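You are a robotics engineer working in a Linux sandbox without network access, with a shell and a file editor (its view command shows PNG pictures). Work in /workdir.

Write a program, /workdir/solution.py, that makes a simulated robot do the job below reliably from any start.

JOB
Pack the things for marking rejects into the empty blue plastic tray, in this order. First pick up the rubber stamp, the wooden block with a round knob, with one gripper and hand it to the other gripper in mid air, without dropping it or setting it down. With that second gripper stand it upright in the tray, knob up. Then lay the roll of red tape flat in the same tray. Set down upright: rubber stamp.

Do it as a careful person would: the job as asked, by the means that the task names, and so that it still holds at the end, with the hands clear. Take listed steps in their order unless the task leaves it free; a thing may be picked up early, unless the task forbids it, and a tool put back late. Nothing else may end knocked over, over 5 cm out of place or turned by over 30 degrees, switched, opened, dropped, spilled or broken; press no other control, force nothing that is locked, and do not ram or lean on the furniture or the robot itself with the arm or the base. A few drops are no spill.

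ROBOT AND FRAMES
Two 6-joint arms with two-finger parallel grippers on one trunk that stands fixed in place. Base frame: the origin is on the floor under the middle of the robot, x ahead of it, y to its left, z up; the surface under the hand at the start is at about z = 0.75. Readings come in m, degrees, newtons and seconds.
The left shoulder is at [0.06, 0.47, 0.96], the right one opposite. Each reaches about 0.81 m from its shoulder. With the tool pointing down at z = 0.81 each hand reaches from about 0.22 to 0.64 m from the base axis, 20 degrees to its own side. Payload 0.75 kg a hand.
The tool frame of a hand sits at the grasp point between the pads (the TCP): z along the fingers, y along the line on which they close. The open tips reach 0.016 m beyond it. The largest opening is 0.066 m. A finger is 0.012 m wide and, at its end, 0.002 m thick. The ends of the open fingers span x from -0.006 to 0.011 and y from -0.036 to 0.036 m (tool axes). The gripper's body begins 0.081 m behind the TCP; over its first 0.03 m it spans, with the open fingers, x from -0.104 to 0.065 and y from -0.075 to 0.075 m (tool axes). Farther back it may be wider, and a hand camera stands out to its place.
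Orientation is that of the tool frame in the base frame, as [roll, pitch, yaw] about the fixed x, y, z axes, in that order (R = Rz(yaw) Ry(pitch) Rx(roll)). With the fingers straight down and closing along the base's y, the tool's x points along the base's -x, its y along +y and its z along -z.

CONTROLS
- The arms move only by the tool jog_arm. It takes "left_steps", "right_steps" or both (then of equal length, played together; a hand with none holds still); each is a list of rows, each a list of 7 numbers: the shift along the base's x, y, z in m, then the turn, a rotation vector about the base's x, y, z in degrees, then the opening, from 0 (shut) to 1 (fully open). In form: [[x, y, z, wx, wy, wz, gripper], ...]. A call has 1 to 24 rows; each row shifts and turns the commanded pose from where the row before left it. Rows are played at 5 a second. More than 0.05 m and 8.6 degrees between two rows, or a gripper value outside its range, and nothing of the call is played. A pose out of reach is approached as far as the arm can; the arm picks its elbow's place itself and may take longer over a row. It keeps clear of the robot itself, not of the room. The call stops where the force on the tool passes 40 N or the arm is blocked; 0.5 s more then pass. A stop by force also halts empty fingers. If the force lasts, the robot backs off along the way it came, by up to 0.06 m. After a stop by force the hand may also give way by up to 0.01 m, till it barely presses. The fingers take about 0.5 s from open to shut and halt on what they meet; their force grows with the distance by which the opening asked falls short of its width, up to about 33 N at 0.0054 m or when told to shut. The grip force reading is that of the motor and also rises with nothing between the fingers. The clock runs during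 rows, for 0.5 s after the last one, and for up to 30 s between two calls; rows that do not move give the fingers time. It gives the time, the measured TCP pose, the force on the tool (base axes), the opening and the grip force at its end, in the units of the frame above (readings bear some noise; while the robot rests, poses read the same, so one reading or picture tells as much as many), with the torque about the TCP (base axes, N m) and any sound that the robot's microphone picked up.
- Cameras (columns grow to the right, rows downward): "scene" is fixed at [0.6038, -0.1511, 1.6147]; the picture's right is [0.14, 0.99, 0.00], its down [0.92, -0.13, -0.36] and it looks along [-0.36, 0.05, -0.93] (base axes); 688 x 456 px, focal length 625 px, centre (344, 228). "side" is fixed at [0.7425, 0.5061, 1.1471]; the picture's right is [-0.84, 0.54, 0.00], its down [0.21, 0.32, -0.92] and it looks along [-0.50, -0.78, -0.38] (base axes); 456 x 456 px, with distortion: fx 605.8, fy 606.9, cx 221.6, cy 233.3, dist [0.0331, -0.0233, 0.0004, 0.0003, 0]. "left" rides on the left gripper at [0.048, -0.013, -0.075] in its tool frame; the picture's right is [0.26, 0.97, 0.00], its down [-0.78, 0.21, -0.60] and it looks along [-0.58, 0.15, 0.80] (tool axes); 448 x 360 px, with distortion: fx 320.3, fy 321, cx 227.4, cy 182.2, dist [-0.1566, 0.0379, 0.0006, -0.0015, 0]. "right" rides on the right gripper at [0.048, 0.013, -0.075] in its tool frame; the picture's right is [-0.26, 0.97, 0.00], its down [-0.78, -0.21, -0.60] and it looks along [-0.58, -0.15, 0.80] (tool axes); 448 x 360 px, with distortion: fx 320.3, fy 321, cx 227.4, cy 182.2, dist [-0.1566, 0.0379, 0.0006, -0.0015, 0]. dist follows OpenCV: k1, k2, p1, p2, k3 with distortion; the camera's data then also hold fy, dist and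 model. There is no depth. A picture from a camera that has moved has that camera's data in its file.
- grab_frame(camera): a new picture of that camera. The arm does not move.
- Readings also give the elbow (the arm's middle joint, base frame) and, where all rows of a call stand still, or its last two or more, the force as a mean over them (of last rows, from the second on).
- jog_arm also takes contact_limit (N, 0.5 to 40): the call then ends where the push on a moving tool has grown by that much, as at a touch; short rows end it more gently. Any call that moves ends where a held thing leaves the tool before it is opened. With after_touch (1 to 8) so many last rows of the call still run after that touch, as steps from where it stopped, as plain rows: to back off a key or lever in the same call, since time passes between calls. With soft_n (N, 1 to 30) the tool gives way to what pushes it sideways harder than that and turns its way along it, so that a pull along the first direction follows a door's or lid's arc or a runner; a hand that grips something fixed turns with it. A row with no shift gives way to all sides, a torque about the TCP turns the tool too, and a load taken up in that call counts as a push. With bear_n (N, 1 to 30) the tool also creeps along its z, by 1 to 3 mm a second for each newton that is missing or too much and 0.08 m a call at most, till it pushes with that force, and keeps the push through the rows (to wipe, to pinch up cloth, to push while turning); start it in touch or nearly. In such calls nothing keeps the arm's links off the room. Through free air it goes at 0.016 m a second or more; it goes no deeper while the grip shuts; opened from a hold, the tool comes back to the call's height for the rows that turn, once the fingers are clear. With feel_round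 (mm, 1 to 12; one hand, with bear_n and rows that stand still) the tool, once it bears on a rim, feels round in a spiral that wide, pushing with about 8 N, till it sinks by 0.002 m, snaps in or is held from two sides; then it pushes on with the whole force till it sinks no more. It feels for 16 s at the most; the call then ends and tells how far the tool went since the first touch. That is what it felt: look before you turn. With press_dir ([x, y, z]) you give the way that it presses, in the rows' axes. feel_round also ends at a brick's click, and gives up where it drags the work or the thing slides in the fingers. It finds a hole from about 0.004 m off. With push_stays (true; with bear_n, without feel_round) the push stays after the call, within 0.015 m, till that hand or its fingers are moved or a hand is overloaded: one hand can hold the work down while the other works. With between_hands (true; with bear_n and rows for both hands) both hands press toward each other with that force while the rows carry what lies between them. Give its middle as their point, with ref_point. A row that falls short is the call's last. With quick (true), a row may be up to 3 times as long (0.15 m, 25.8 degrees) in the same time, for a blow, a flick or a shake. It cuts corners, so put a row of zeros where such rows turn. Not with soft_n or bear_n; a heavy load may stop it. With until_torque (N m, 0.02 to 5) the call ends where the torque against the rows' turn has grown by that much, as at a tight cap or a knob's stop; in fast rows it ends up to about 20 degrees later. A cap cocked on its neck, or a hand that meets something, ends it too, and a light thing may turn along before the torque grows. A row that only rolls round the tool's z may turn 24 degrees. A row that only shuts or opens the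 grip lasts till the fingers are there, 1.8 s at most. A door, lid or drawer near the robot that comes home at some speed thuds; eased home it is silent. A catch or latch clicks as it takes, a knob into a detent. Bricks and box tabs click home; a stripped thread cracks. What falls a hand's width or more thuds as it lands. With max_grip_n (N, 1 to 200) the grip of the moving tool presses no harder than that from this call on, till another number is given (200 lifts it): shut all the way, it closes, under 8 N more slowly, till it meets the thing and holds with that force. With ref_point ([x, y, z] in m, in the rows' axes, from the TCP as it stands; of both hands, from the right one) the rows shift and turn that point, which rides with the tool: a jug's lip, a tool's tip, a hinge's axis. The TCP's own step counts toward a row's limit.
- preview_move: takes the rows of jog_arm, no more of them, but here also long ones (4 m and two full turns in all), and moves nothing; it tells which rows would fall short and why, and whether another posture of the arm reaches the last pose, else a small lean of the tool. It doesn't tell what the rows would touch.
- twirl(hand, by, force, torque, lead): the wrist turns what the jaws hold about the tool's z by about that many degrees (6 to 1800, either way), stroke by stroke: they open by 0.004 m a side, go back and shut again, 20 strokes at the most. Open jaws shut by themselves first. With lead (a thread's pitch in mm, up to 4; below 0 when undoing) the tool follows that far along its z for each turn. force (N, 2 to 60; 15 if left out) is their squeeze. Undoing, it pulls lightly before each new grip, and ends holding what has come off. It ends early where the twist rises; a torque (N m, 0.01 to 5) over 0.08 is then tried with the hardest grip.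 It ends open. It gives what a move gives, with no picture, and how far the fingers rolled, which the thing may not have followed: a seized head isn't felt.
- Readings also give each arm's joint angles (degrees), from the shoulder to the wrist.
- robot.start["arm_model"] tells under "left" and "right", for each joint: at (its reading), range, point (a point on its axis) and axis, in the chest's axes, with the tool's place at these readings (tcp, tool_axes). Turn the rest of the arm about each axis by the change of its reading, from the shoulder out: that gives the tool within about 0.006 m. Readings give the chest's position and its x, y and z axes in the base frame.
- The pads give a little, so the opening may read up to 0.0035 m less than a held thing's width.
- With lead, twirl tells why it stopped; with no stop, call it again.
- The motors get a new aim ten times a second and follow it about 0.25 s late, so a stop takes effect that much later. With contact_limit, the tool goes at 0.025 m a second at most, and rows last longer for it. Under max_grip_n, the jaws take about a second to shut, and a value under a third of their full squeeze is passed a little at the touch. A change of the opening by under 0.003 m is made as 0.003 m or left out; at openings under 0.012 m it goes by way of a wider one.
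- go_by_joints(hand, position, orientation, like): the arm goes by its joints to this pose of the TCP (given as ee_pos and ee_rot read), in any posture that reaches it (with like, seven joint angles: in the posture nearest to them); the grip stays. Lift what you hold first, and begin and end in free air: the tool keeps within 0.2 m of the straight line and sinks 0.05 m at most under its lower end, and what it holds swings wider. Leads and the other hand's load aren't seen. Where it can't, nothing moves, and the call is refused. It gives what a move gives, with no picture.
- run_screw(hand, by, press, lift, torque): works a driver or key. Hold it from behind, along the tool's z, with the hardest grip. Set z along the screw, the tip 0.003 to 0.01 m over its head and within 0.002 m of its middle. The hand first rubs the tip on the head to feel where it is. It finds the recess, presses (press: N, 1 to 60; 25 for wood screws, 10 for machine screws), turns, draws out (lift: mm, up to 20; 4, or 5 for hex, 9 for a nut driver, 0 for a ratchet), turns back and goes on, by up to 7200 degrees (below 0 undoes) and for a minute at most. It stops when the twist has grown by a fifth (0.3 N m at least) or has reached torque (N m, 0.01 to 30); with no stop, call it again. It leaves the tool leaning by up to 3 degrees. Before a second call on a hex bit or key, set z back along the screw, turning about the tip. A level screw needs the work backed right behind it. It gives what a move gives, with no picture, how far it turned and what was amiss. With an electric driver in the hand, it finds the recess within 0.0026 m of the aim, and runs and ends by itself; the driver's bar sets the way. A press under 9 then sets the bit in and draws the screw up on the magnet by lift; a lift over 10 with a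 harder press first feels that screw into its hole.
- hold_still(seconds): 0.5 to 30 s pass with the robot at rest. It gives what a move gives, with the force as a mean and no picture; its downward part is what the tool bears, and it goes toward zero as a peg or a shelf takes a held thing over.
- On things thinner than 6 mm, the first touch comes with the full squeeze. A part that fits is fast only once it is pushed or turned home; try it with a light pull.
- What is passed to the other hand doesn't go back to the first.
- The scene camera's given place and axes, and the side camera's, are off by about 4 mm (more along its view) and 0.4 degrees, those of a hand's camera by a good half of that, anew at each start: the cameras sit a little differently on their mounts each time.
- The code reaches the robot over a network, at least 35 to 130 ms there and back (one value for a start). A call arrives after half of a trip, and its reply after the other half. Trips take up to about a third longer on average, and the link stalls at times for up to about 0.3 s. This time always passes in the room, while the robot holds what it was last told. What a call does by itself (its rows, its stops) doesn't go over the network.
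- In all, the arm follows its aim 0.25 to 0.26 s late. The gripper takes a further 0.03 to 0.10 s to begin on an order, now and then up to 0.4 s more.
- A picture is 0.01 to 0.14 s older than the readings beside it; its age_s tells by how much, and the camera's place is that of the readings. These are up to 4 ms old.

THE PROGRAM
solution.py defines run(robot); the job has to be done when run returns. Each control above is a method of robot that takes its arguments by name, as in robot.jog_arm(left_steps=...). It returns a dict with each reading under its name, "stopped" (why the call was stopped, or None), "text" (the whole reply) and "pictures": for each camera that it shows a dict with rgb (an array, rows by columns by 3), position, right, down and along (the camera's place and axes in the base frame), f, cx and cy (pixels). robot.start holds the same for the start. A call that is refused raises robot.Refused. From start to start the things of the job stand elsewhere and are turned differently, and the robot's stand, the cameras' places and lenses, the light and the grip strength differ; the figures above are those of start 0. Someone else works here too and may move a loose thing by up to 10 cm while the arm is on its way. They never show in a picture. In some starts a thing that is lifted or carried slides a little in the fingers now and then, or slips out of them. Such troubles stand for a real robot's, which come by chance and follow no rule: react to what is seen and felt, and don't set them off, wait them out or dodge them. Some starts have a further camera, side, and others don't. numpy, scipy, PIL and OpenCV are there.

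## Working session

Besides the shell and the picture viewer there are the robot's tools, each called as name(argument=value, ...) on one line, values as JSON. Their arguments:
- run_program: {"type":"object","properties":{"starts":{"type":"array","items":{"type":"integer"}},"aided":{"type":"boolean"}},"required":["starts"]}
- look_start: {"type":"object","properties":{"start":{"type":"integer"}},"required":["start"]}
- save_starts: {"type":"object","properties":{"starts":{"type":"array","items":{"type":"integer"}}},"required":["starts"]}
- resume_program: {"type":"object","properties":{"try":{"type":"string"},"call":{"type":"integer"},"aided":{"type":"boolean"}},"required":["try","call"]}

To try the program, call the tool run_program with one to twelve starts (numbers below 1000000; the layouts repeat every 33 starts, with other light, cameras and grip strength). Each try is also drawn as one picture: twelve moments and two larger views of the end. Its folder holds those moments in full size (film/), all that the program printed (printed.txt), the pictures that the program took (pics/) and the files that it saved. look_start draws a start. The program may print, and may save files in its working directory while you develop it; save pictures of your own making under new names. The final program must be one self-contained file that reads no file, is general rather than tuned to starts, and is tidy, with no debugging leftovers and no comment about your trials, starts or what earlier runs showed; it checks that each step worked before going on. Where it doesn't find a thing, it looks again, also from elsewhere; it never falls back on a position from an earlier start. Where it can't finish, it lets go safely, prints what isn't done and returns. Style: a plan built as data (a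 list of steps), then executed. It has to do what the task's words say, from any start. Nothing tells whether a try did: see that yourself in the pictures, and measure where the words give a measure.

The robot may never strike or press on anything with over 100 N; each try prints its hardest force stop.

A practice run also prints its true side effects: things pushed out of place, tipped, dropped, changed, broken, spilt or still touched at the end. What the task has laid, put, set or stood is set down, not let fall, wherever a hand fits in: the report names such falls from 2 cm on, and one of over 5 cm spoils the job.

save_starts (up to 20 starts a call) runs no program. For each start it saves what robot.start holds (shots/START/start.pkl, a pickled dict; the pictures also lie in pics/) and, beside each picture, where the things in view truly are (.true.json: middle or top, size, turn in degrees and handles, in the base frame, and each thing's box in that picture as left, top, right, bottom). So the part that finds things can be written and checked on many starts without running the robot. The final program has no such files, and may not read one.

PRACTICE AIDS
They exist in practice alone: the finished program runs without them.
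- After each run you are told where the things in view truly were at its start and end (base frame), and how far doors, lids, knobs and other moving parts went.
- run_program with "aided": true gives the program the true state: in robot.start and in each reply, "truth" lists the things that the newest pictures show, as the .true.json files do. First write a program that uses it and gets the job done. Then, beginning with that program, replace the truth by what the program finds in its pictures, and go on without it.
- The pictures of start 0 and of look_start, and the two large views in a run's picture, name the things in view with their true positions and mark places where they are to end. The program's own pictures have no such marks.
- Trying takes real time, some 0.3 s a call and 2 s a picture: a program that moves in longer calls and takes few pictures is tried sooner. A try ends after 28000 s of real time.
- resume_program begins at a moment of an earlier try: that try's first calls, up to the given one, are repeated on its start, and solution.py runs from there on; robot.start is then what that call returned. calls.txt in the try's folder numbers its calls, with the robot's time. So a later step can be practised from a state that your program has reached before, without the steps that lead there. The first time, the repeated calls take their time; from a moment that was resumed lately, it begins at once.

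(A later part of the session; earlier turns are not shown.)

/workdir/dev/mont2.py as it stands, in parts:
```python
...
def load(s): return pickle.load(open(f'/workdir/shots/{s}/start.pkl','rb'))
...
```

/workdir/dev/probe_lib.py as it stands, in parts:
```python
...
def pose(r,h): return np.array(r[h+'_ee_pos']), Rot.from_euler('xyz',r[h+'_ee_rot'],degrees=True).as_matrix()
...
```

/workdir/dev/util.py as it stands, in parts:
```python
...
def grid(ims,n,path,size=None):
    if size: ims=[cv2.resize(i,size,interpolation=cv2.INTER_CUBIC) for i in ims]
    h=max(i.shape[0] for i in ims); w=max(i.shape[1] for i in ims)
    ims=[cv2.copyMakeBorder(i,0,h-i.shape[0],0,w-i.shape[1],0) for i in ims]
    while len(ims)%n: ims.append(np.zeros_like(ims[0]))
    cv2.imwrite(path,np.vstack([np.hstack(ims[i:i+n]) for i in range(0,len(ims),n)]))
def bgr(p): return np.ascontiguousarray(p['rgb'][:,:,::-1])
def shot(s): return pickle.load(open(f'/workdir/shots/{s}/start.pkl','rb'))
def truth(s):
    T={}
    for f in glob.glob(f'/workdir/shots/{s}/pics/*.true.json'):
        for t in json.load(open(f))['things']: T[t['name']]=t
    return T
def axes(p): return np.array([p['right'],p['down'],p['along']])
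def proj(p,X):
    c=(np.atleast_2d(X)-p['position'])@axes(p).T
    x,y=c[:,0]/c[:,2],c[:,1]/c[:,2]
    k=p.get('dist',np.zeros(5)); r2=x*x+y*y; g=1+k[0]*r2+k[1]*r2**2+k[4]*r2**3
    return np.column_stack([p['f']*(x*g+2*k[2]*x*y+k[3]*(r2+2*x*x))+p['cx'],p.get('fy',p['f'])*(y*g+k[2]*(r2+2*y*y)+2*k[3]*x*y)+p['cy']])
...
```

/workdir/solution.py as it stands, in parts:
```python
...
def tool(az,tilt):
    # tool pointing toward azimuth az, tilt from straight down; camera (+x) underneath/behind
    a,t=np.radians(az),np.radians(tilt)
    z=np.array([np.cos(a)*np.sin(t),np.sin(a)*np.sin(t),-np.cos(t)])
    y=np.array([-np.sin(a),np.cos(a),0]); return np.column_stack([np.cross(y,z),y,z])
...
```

View /workdir/dev/a.png

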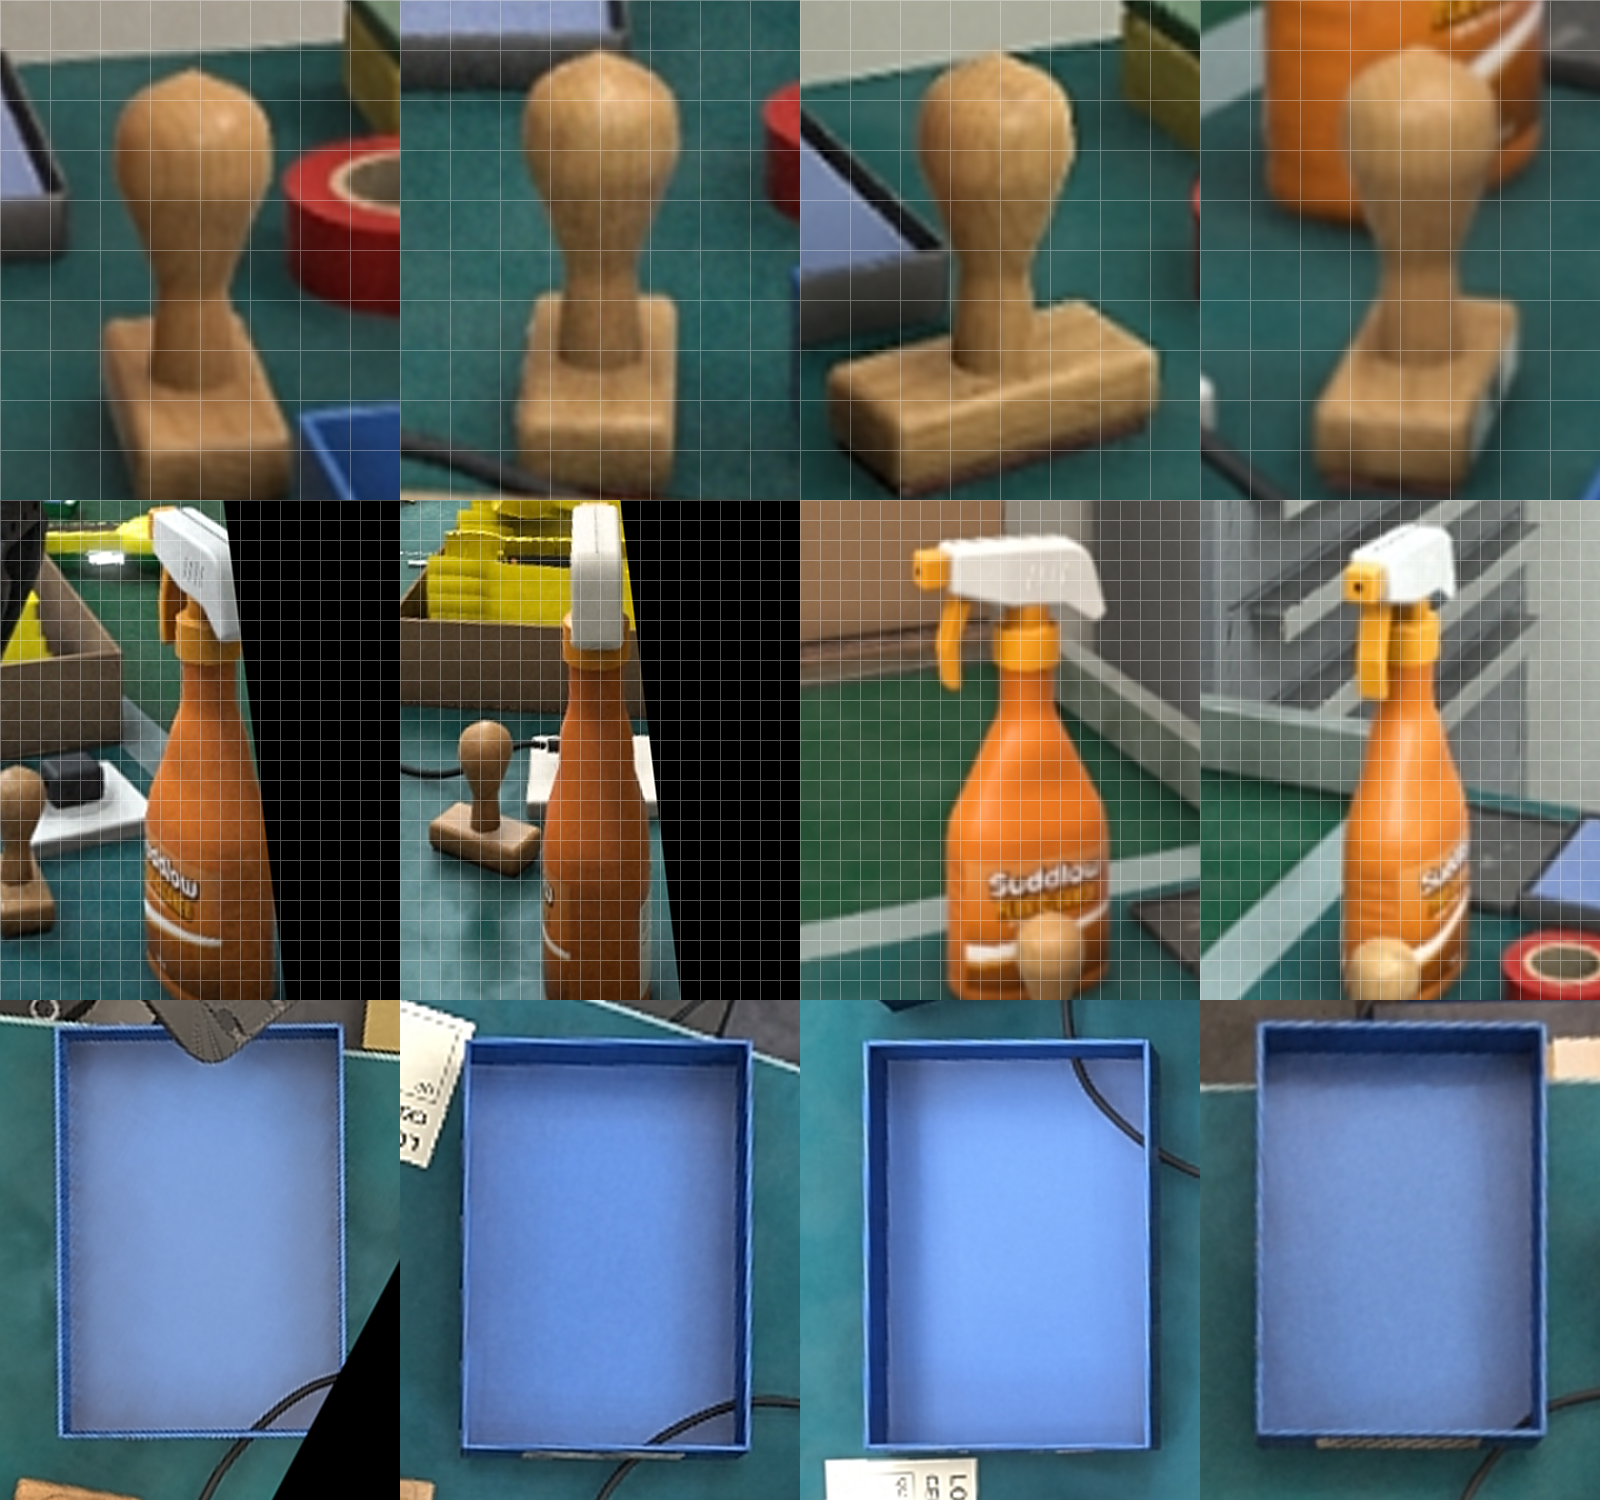

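```bash
cd /workdir/dev; cat > col.py <<'E'
from util import *
def sample(p,X):
    if ((X-p['position'])@p['along']).min()<0.05: return None
    uv=np.round(proj(p,X)).astype(int); h,w=p['rgb'].shape[:2]
    if (uv<0).any() or (uv[:,0]>=w).any() or (uv[:,1]>=h).any(): return None
    hsv=cv2.cvtColor(cv2.GaussianBlur(p['rgb'],(0,0),1).astype(np.float32)/255,cv2.COLOR_RGB2HSV)
    return hsv[uv[:,1],uv[:,0]]
R={}
for s in range(40):
    d=shot(s); T=truth(s)
    for cam in ('scene','side'):
        p=d['pictures'][cam]
        c=lambda n,z: np.array(T[n]['centre'][:2]+[z])
        pts={'wood':c('rubber stamp',.812)+np.array([[0,0,0],[.004,0,0],[0,.004,0],[-.004,0,0],[0,-.004,0]]),
         'orange':c('flux cleaner spray',.85)+np.array([[0,0,0],[0,0,-.01],[0,0,.01]]),
         'red':c('insulating tape',.769)+0.025*np.array([[1,0,0],[0,1,0],[-1,0,0],[0,-1,0]]),
         'blue':c('finished goods tray',.753)+0.02*np.array([[1,0,0],[0,1,0],[-1,0,0],[0,-1,0]]),
         'pad':(c('ink pad',.762)+0.036*np.array([-.707,.707,0]))[None],
         'teal':(c('ink pad',.75)+0.09*np.array([-.707,.707,0])+0.04*np.array([-.707,-.707,0]))[None]}
        for k,X in pts.items():
            v=sample(p,X)
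            if v is not None:
                v[:,0]=(v[:,0]+60)%360-60
                v=v[v[:,1]>0.2]
                if len(v): R.setdefault((k,cam),[]).append(np.median(v,0))
np.set_printoptions(precision=2,suppress=True,linewidth=200)
for k in sorted(R):
    v=np.array(R[k]); print(k,len(v),'H',np.percentile(v[:,0],[0,10,50,90,100]),'S',np.percentile(v[:,1],[0,10,50,90,100]),'V',np.percentile(v[:,2],[0,10,50,90,100]))
L=pickle.load(open('../runs/003_start1/log.pkl','rb'))
im=L[3][2]['pictures']['right']['rgb']; hsv=cv2.cvtColor(cv2.GaussianBlur(im,(0,0),1).astype(np.float32)/255,cv2.COLOR_RGB2HSV)
for n,(x,y) in dict(knob=(220,160),knob2=(245,150),neck=(205,80),base=(165,20),base2=(150,40),card=(250,250),card2=(30,290),orange=(135,270),orange2=(70,160),core=(75,20),fing=(100,200),fing2=(400,100),fing3=(420,220),red=(60,70)).items(): print(n,hsv[y,x])
E
python3 col.py
```

```text
('blue', 'scene') 40 H [211.71 213.71 215.81 217.53 218.11] S [0.35 0.42 0.5  0.55 0.58] V [0.8  0.84 0.92 0.99 1.  ]
('blue', 'side') 40 H [211.89 213.17 214.78 215.83 216.63] S [0.4  0.63 0.66 0.7  0.73] V [0.66 0.7  0.82 0.91 0.97]
('orange', 'scene') 26 H [25.76 26.75 28.1  32.91 43.3 ] S [0.36 0.52 0.78 0.85 0.86] V [0.86 0.91 0.95 1.   1.  ]
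('orange', 'side') 32 H [21.86 22.94 24.96 27.92 32.86] S [0.48 0.54 0.63 0.8  0.81] V [0.5  0.8  0.95 1.   1.  ]
('pad', 'scene') 32 H [ 31.3  218.56 219.83 220.54 221.5 ] S [0.21 0.56 0.62 0.65 0.67] V [0.44 0.62 0.69 0.79 0.88]
('pad', 'side') 36 H [ 22.42  26.57 221.96 225.4  228.84] S [0.25 0.28 0.37 0.67 0.83] V [0.26 0.62 0.72 0.88 0.96]
('red', 'scene') 40 H [ 0.46  1.61  4.24  8.75 26.48] S [0.34 0.45 0.56 0.66 0.69] V [0.49 0.68 0.78 0.91 0.98]
('red', 'side') 40 H [ 1.31  2.97  5.29  8.95 28.9 ] S [0.42 0.49 0.64 0.71 0.74] V [0.54 0.6  0.68 0.75 0.86]
('teal', 'scene') 25 H [175.   177.16 181.11 186.23 187.37] S [0.56 0.58 0.62 0.65 0.7 ] V [0.33 0.35 0.39 0.46 0.51]
('teal', 'side') 38 H [  5.22  29.72 178.59 184.81 186.38] S [0.21 0.39 0.54 0.65 0.85] V [0.24 0.29 0.33 0.55 0.82]
('wood', 'scene') 40 H [28.49 30.21 32.51 37.07 40.56] S [0.31 0.39 0.47 0.55 0.59] V [0.73 0.82 0.91 0.99 1.  ]
('wood', 'side') 40 H [28.18 29.97 32.84 35.22 37.58] S [0.37 0.44 0.5  0.55 0.63] V [0.42 0.62 0.74 0.84 0.99]
knob [33.    0.53  0.6 ]
knob2 [34.39  0.48  0.67]
neck [29.58  0.57  0.49]
base [32.73  0.56  0.31]
base2 [32.37  0.49  0.61]
card [32.22  0.35  0.61]
card2 [31.15  0.35  0.58]
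orange [25.42  0.62  0.91]
orange2 [23.75  0.68  0.28]
core [1.78 0.7  0.57]
fing [120.     0.06   0.07]
fing2 [90.    0.07  0.21]
fing3 [180.     0.05   0.08]
red [2.31 0.55 0.55]
```

```bash
cd /workdir/dev; cat > tips.py <<'E'
from util import *
from probe_lib import pose
out=[]
for s in range(16):
    d=shot(s); p=d['pictures']['right']; t,R=pose(d,'right')
    im=(255*(bgr(p)/255.)**0.6).astype(np.uint8)
    im=cv2.resize(im,None,fx=2,fy=2)
    for y in (-.033,.033):
        X=t+np.array([[.011,y,0],[.008,y,.016],[-.003,y,.016],[-.008,y,0]])@R.T
        cv2.polylines(im,[np.round(proj(p,X)*2).astype(np.int32)],False,(0,0,255),1)
    out.append(im[120:400,180:780])
    if s<2: print(R.T@(p['position']-t), np.round(axes(p)@R,3))
grid(out,3,'a.png')
E
python3 tips.py
```

```text
[ 0.04816194  0.01318271 -0.07469975] [[-0.257  0.966  0.002]
 [-0.775 -0.205 -0.598]
 [-0.578 -0.155  0.801]]
[ 0.04783203  0.01222925 -0.07489501] [[-0.254  0.967 -0.003]
 [-0.775 -0.205 -0.598]
 [-0.579 -0.15   0.802]]
```

View /workdir/dev/a.png

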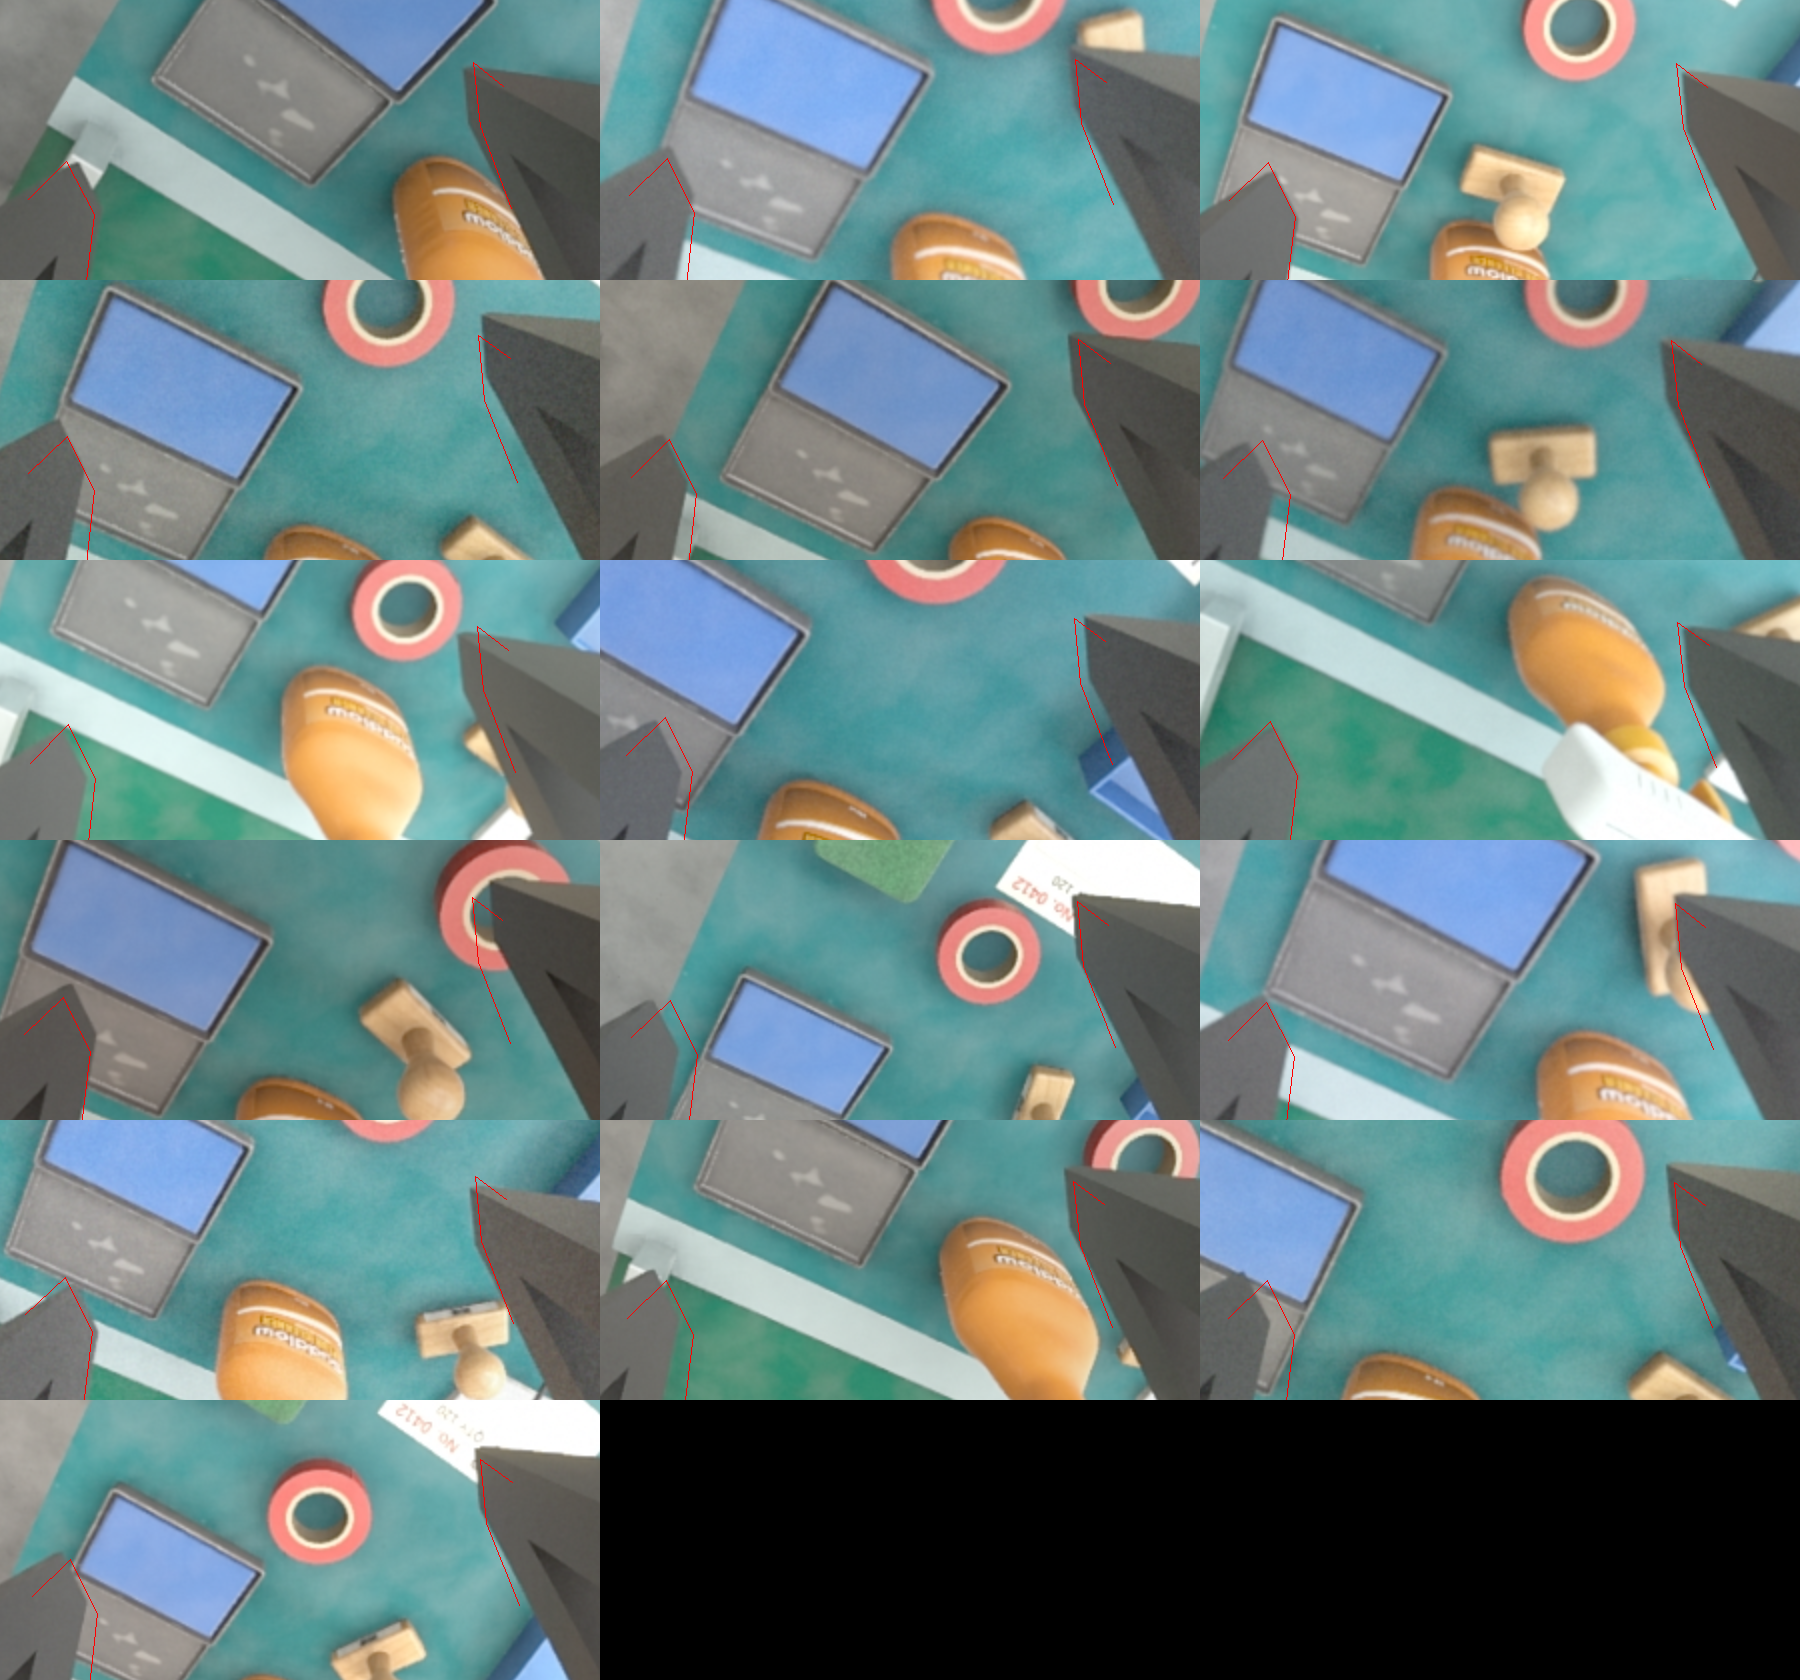

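```bash
mkdir -p /workdir/src; cd /workdir/src; cat > a_geometry.py <<'E'
"""Hand a rubber stamp from the right gripper to the left, stand it in the blue tray, add the tape.

Things are found by fitting their shapes to the pictures. The fixed cameras give rough places;
every grasp is then steered by the camera of the hand that makes it, which sees the thing and
the fingers alike and so does not depend on the arm's imprecise pose readings.
"""
from dataclasses import dataclass
from itertools import product

import cv2
import numpy as np
from scipy.spatial import cKDTree
from scipy.spatial.transform import Rotation

MM = 0.001
UP = np.array([0.0, 0.0, 1.0])
BENCH_Z = 0.75


# ---------------------------------------------------------------- poses (4 x 4 matrices)

def pose(position=(0, 0, 0), axes=None):
    result = np.eye(4)
    result[:3, 3] = position
    if axes is not None:
        result[:3, :3] = axes
    return result


def turn(vector):
    """Rotation matrix of a rotation vector in degrees."""
    return Rotation.from_rotvec(np.asarray(vector, float), degrees=True).as_matrix()


def turn_between(start, end):
    """Rotation vector in degrees, in base axes, that leads from one pose to another."""
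    return Rotation.from_matrix(end[:3, :3] @ start[:3, :3].T).as_rotvec(degrees=True)


def apply(frame, points):
    return np.asarray(points) @ frame[:3, :3].T + frame[:3, 3]


def inverse(frame):
    return np.linalg.inv(frame)


def shifted(frame, offset):
    return pose(frame[:3, 3] + offset, frame[:3, :3])


def backed(tool, distance):
    """The tool pose drawn back along its fingers."""
    return shifted(tool, -distance * tool[:3, 2])


def between(start, end, share):
    position = start[:3, 3] + share * (end[:3, 3] - start[:3, 3])
    return pose(position, turn(share * turn_between(start, end)) @ start[:3, :3])


def flat(x, y, yaw=0.0, z=BENCH_Z):
    return pose((x, y, z), turn(UP * yaw))


def pointing(position, heading, lean):
    """Tool pose that points toward a heading, leaning out of the vertical, with level pads."""
    return pose(position, turn(UP * heading) @ turn((0, 180 - lean, 0)))


def heading_of(vector):
    return np.degrees(np.arctan2(vector[1], vector[0]))


def angle_between(a, b):
    return np.degrees(np.arctan2(np.linalg.norm(np.cross(a, b)), np.dot(a, b)))


def gap(a, b):
    return np.linalg.norm(a[:3, 3] - b[:3, 3])


E
cat > b_things.py <<'E'
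# ---------------------------------------------------------------- shapes and colours

def ring(z, radius, across=None, count=24):
    """Points of a level circle or ellipse, given in mm."""
    angle = np.linspace(0, 2 * np.pi, count, endpoint=False)
    return MM * np.column_stack([radius * np.cos(angle), (across or radius) * np.sin(angle),
                                 np.full(count, z)])


def rings(*profile):
    return np.vstack([ring(*entry) for entry in profile])


def box(xs, ys, zs, bevel=0.0):
    """Corner points of a box, given in mm."""
    corners = np.array(list(product(xs, ys, zs)), float)
    inward = np.sign(corners.mean(0) - corners) * bevel
    return MM * np.vstack([corners + inward * (1 - keep) for keep in np.eye(3)])


def within(values, low, high, soft):
    return np.clip(np.minimum(values - low, high - values) / soft + 0.5, 0, 1)


def wood(hue, sat, val):
    return within(hue, 21, 48, 6) * within(sat, 0.24, 0.72, 0.08) * within(val, 0.12, 2, 0.06)


def red(hue, sat, val):
    return within(hue, -20, 15, 8) * within(sat, 0.3, 2, 0.1) * within(val, 0.12, 2, 0.06)


def blue(hue, sat, val):
    vivid = np.maximum(within(sat * val, 0.26, 2, 0.08), within(sat, 0.6, 2, 0.1))
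    return within(hue, 203, 240, 8) * vivid * within(val, 0.12, 2, 0.06)


def orange_or_white(hue, sat, val):
    orange = within(hue, 12, 45, 6) * within(sat, 0.56, 2, 0.12) * within(val, 0.15, 2, 0.06)
    return np.maximum(orange, 0.6 * within(sat, -1, 0.2, 0.1) * within(val, 0.75, 2, 0.1))


@dataclass(eq=False)
class Thing:
    """Convex parts of one colour, with the origin under their middle, and how they can rest."""
    name: str
    colour: object
    parts: list
    rests: list
    hole: object = None

    @property
    def points(self):
        return np.vstack(self.parts)

    @property
    def middle(self):
        return (self.points.min(0) + self.points.max(0)) / 2


def yaws(span, step, rest=None):
    rest = pose() if rest is None else rest
    return [flat(0, 0, yaw, 0) @ rest for yaw in range(0, span, step)]


KNOB = MM * np.array([0, 0, 62.0])
STAMP = Thing("stamp", wood, [
    box((-31, 31), (-16, 16), (3, 18), 1.5),
    rings((18, 8.5), (33, 7.2)),
    rings((33, 7.2), (41, 8.8)),
    rings((41, 8.8), (49, 12.3), (56, 14.8), (62, 15.5), (68, 14.2), (73, 10.5), (76, 5), (78, 0.5)),
], yaws(180, 15))
TAPE = Thing("tape", red, [np.vstack([ring(z, 31, count=48) for z in (0, 19)])], [pose()],
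             hole=ring(19, 19, count=48))
TRAY = Thing("tray", blue, [box((-100, 100), (-70, 70), (0, 30))], yaws(180, 6))
BOTTLE = Thing("spray bottle", orange_or_white, [
    rings((0, 40, 26), (85, 40, 26), (145, 14, 14)),
    rings((145, 14), (192, 14)),
    box((-38, 58), (-12, 12), (192, 225), 4),
    box((36, 46), (-7, 7), (148, 192)),
], yaws(360, 20))


E
cat > c_vision.py <<'E'
# ---------------------------------------------------------------- vision

class View:
    """An undistorted picture with its camera."""

    BORDER = 32

    def __init__(self, picture):
        rgb = np.asarray(picture["rgb"], np.float32) / 255
        self.position = np.asarray(picture["position"], float)
        self.axes = np.array([picture["right"], picture["down"], picture["along"]], float)
        self.focal = picture["f"]
        self.centre = np.array([picture["cx"], picture["cy"]]) + self.BORDER
        self.size = np.array(rgb.shape[1::-1]) + 2 * self.BORDER
        lens = np.array([[self.focal, 0, picture["cx"]],
                         [0, picture.get("fy", self.focal), picture["cy"]], [0, 0, 1]])
        pinhole = np.array([[self.focal, 0, self.centre[0]],
                            [0, self.focal, self.centre[1]], [0, 0, 1]])
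        maps = cv2.initUndistortRectifyMap(lens, np.asarray(picture.get("dist", np.zeros(5)), float),
                                           None, pinhole, tuple(map(int, self.size)), cv2.CV_32FC1)
        inside = cv2.remap(np.ones(rgb.shape[:2], np.float32), *maps, cv2.INTER_LINEAR) > 0.99
        self.rgb = cv2.GaussianBlur(
            cv2.remap(rgb, *maps, cv2.INTER_LINEAR, borderMode=cv2.BORDER_REPLICATE), (0, 0), 0.8)
        hue, sat, val = cv2.split(cv2.cvtColor(self.rgb, cv2.COLOR_RGB2HSV))
        self.hsv = ((hue + 60) % 360 - 60, sat, val)
        self.inside = inside.astype(np.float32)
        robot_grey = np.maximum(within(sat, -1, 0.2, 0.08) * within(val, -1, 0.62, 0.1),
                                within(val, -1, 0.11, 0.04))
        self.known = self.inside * (1 - robot_grey)
        self.contrast = self.rgb @ np.float32([[1, 0.5, 0.12], [-1, 0.5, 0.12], [0, -1, 0.12]])
        self.masks = {}

    def mask(self, thing):
        if thing.colour not in self.masks:
            self.masks[thing.colour] = (thing.colour(*self.hsv) * self.inside).astype(np.float32)
        return self.masks[thing.colour]

    def depth(self, points):
        return (points - self.position) @ self.axes[2]

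    def project(self, points):
        local = (points - self.position) @ self.axes.T
        return self.focal * local[..., :2] / np.maximum(local[..., 2:], 0.01) + self.centre

    def ray(self, pixel):
        return np.append((pixel - self.centre) / self.focal, 1) @ self.axes


@dataclass
class Sighting:
    """A thing's pose, how well colours and edges bear it out, and the share of it in sight."""
    pose: np.ndarray
    colour: float
    edges: float
    shown: float


def outlines(view, thing, where):
    """The corner points in space of each part's outline and of the hole, with the thing inside."""
    loops = []
    for part in thing.parts:
        points = apply(where, part)
        loops.append(points[cv2.convexHull(np.float32(view.project(points)), returnPoints=False)[:, 0]])
    if thing.hole is not None:
        points = apply(where, thing.hole)
        order = cv2.convexHull(np.float32(view.project(points)), returnPoints=False)[::-1, 0]
        loops.append(points[order])
    return loops


def silhouette(view, thing, loops, corner, size):
    image = np.zeros(size[::-1], np.uint8)
    for index, loop in enumerate(loops):
        polygon = np.round((view.project(loop) - corner) * 16).astype(np.int32)
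        cv2.fillConvexPoly(image, polygon, int(index < len(thing.parts)), shift=4)
    return image


def window(image, corner, size):
    return cv2.warpAffine(image, np.float32([[1, 0, -corner[0]], [0, 1, -corner[1]]]),
                          tuple(map(int, size)), flags=cv2.INTER_NEAREST)


def match(view, thing, where, reach, on_level=False):
    """Slide the thing's silhouette over the picture by up to reach; best colour score and pose."""
    middle = apply(where, thing.middle)
    depth = view.depth(middle)
    if depth < 0.04:
        return Sighting(where, 0, 0, 0)
    loops = outlines(view, thing, where)
    pixels = np.clip(view.project(np.vstack(loops)), -view.size / 2, 1.5 * view.size)
    band = int(np.clip(7 * MM * view.focal / depth, 4, 14))
    slide = int(reach * view.focal / depth)
    corner = np.floor(pixels.min(0)).astype(int) - band
    size = np.ceil(pixels.max(0)).astype(int) + band - corner
    colour = window(view.mask(thing), corner - slide, size + 2 * slide)
    body = silhouette(view, thing, loops, corner, size)
    if colour.sum() < 0.1 * body.sum() or not body.any():
        return Sighting(where, 0, 0, 0)
    known = np.maximum(window(view.known, corner - slide, size + 2 * slide), colour)
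    around = cv2.dilate(body, cv2.getStructuringElement(cv2.MORPH_ELLIPSE, (2 * band + 1,) * 2)) - body

    def share(image, region):
        return cv2.matchTemplate(image, np.float32(region) / region.sum(), cv2.TM_CCORR)

    shown = share(known, body)
    score = (share(colour, body) / (shown + 0.1) * 1.1
             - 0.8 * share(colour, around) / (share(known, around) + 0.1))
    row, column = np.unravel_index(np.argmax(score), score.shape)
    ray = view.ray(view.project(middle) + (column - slide, row - slide))
    if on_level:
        depth = (middle[2] - view.position[2]) / min(ray[2], -0.05)
    return Sighting(shifted(where, view.position + depth * ray - middle),
                    float(score[row, column]), 0, float(shown[row, column]))


def contour(view, thing, where):
    """Points in space along the silhouette's border, their pixels and outward normals."""
    loops = outlines(view, thing, where)
    spacing = np.clip(view.focal * 1.2 * MM / view.depth(apply(where, thing.middle)), 1.5, 4)
    points, normals = [], []
    for loop in loops:
        sides = np.roll(loop, -1, 0) - loop
        steps = view.project(loop + sides) - view.project(loop)
        lengths = np.linalg.norm(steps, axis=1) + 1e-9
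        ends = np.cumsum(lengths)
        along = np.arange(spacing / 2, ends[-1], max(spacing, ends[-1] / 600))
        side = np.searchsorted(ends, along)
        points.append(loop[side] + sides[side] * (1 - (ends[side] - along) / lengths[side])[:, None])
        normals.append(steps[side, ::-1] * (1, -1) / lengths[side, None])
    points, normals = np.vstack(points), np.vstack(normals)
    pixels = view.project(points)
    body = silhouette(view, thing, loops, np.zeros(2), view.size)
    outer = np.clip(np.round(pixels + 2 * normals).astype(int), 0, view.size - 1)
    free = body[outer[:, 1], outer[:, 0]] == 0
    return points[free], pixels[free], normals[free]


def edge_offsets(view, thing, pixels, normals, reach):
    """How far along each normal the thing's colour ends, how clearly, and whether that shows."""
    steps = np.arange(-reach - 5, reach + 6)
    grid = np.float32(pixels[:, None] + steps[None, :, None] * normals[:, None])
    contrast, colour, known, inside = (
        cv2.remap(image, grid[..., 0], grid[..., 1], cv2.INTER_LINEAR)
        for image in (view.contrast, view.mask(thing), view.known, view.inside))

    def mean(profile, offsets):
        return np.mean([profile[:, 5 + k:len(steps) - 5 + k] for k in offsets], axis=0)

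    jump = np.linalg.norm(mean(contrast, (1, 2)) - mean(contrast, (-1, -2)), axis=2)
    merit = (jump * mean(colour, (-2, -3, -4)) * (1 - 0.75 * mean(colour, (3, 4, 5)))
             * (mean(inside, (-5, 5)) > 0.99) * np.exp(-0.5 * (steps[5:-5] / reach) ** 2))
    rows = np.arange(len(pixels))
    best = np.clip(merit.argmax(1), 1, 2 * reach - 1)
    before, peak, after = (jump[rows, best + k] for k in (-1, 0, 1))
    offset = best - reach + np.clip((after - before) / np.maximum(4 * peak - 2 * (before + after), 1e-6), -1, 1)
    weight = np.clip(merit[rows, best] / 0.08, 0, 1) * (0.4 + 0.6 * mean(known, (3, 4, 5))[rows, best])
    shows = np.maximum(known, colour)[:, reach + 2] > 0.5
    return offset, weight, shows


def refine(view, thing, where, prior, doubt):
    """Fit the outline to the picture's edges; doubt is the prior's spread (3 x m, 3 x degrees)."""
    stiffness = np.diag(1 / np.asarray(doubt, float) ** 2)
    edges = 0.0
    scale = np.clip(view.focal / view.depth(apply(where, thing.middle)) * MM, 0.8, 2.5)
    for reach in (7, 7, 5, 5, 4, 3, 2, 2):
        reach = max(3, int(reach * scale))
        middle = apply(where, thing.middle)
        points, pixels, normals = contour(view, thing, where)
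        if len(points) < 20:
            return where, 0.0
        offset, weight, shows = edge_offsets(view, thing, pixels, normals, reach)
        local = (points - view.position) @ view.axes.T
        slope = np.column_stack([normals, -np.sum(normals * local[:, :2], 1) / local[:, 2]])
        slope = slope * view.focal / np.maximum(local[:, 2:], 0.01) @ view.axes
        jacobian = np.hstack([slope, np.radians(np.cross(points - middle, slope))])
        pull = np.append(apply(prior, thing.middle) - middle, turn_between(where, prior))
        change = np.zeros(6)
        for _ in range(5):
            misfit = offset - jacobian @ change
            trust = 0.1 * weight / (1 + (misfit / max(1, reach / 4)) ** 2)
            change = np.linalg.solve(jacobian.T * trust @ jacobian + stiffness,
                                     jacobian.T * trust @ offset + stiffness @ pull)
        where = pose(middle + change[:3], turn(change[3:])) @ shifted(where, -middle)
        edges = np.sum((np.abs(misfit) < 1 + scale / 2) & (weight > 0.2) & shows) / (shows.sum() + 10)
    return where, float(edges)


def sight(view, thing, guesses, reach, doubt, on_level=False, tries=3):
    """The pose near one of the guesses that fits the picture best."""
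    matches = sorted((match(view, thing, guess, reach, on_level) for guess in guesses),
                     key=lambda found: -found.colour)
    best = Sighting(guesses[0], 0, 0, 0)
    for found in matches[:tries]:
        if found.colour > 0.2:
            where, edges = refine(view, thing, found.pose, found.pose, doubt)
            fitted = match(view, thing, where, 0)
            if fitted.colour + edges > best.colour + best.edges:
                best = Sighting(where, fitted.colour, edges, fitted.shown)
    return best


def search_bench(view, thing, rests=None):
    """Look for a thing at rest anywhere on the working part of the bench."""
    tile = 0.1
    guesses = [shifted(rest, (x, y, BENCH_Z))
               for x, y in product(np.arange(0.3, 0.75, tile), np.arange(-0.4, 0.25, tile))
               for rest in rests or thing.rests]
    return sight(view, thing, guesses, 0.7 * tile, (0.02, 0.02, 1e-4, 0.01, 0.01, 20), True, 6)


E
cd ../dev; cat > build.sh <<'E'
#!/bin/bash
# build.sh [tail]  -> dev/sol.py (library) and solution.py (with optional dev tail)
cd /workdir; cat src/[a-z]_*.py > dev/sol.py
if [ "$1" = lib ]; then exit; fi
cp dev/sol.py solution.py
if [ -n "$1" ]; then cat dev/$1 >> solution.py; fi
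E
chmod +x build.sh; ./build.sh lib
cat >> util.py <<'E'
def overlay(view,items,scale=1):
    import sol
    im=np.ascontiguousarray((np.clip(view.rgb*view.inside[...,None],0,1)**0.8*255).astype(np.uint8)[:,:,::-1])
    if scale!=1: im=cv2.resize(im,None,fx=scale,fy=scale,interpolation=cv2.INTER_CUBIC)
    for th,P,*c in items:
        _,px,_=sol.contour(view,th,P)
        for u in (px+0.5)*scale-0.5:
            x,y=np.round(u).astype(int)
            if 0<=x<im.shape[1] and 0<=y<im.shape[0]: im[y,x]=c[0] if c else (255,255,0)
    return im
NAMES={'stamp':'rubber stamp','tape':'insulating tape','tray':'finished goods tray','spray bottle':'flux cleaner spray'}
E
cat > t_scene.py <<'E'
from util import *
import sol,time,sys
cam=sys.argv[1]
for s in range(40):
    v=sol.View(shot(s)['pictures'][cam]); T=truth(s); line='%2d'%s; t0=time.time()
    for th in (sol.STAMP,sol.TAPE,sol.TRAY,sol.BOTTLE):
        f=sol.search_bench(v,th); t=T[NAMES[th.name]]
        e=(f.pose[:2,3]-t['centre'][:2])*1e3; y=sol.heading_of(f.pose[:3,0])-t['yaw']+(90 if th is sol.TRAY else 0)
        y=(y+90)%180-90 if th is not sol.BOTTLE else (y)%360-180
        line+=' |%4.0f %4.0f %4.0f c%.2f e%.2f s%.2f'%(*e,y if th is not sol.TAPE else 0,f.colour,f.edges,f.shown)
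    print(line,'%.1fs'%(time.time()-t0))
E
python3 t_scene.py scene
```

```text
Traceback (most recent call last):
  File "/workdir/dev/t_scene.py", line 7, in <module>
    f=sol.search_bench(v,th); t=T[NAMES[th.name]]
  File "/workdir/dev/sol.py", line 375, in search_bench
    return sight(view, thing, guesses, 0.7 * tile, (0.02, 0.02, 1e-4, 0.01, 0.01, 20), True, 6)
  File "/workdir/dev/sol.py", line 357, in sight
    matches = sorted((match(view, thing, guess, reach, on_level) for guess in guesses),
  File "/workdir/dev/sol.py", line 357, in <genexpr>
    matches = sorted((match(view, thing, guess, reach, on_level) for guess in guesses),
                      ~~~~~^^^^^^^^^^^^^^^^^^^^^^^^^^^^^^^^^^^^^
  File "/workdir/dev/sol.py", line 271, in match
    shown = share(known, body)
  File "/workdir/dev/sol.py", line 269, in share
    return cv2.matchTemplate(image, np.float32(region) / region.sum(), cv2.TM_CCORR)
           ~~~~~~~~~~~~~~~~~^^^^^^^^^^^^^^^^^^^^^^^^^^^^^^^^^^^^^^^^^^^^^^^^^^^^^^^^
cv2.error: OpenCV(4.12.0) /io/opencv/modules/imgproc/src/templmatch.cpp:1168: error: (-215:Assertion failed) (depth == CV_8U || depth == CV_32F) && type == _templ.type() && _img.dims() <= 2 in function 'matchTemplate'
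```

```bash
cd /workdir/dev; sed -i 's|np.float32(region) / region.sum()|np.float32(region / region.sum())|' ../src/c_vision.py; sed -i 's|self.known = self.inside \* (1 - robot_grey)|self.known = np.float32(self.inside * (1 - robot_grey))|' ../src/c_vision.py; ./build.sh lib; python3 t_scene.py scene
```

```text
Still running in the background as job /tmp/bash_jobs.1000/14fcea32b02f (pid 1422).
```

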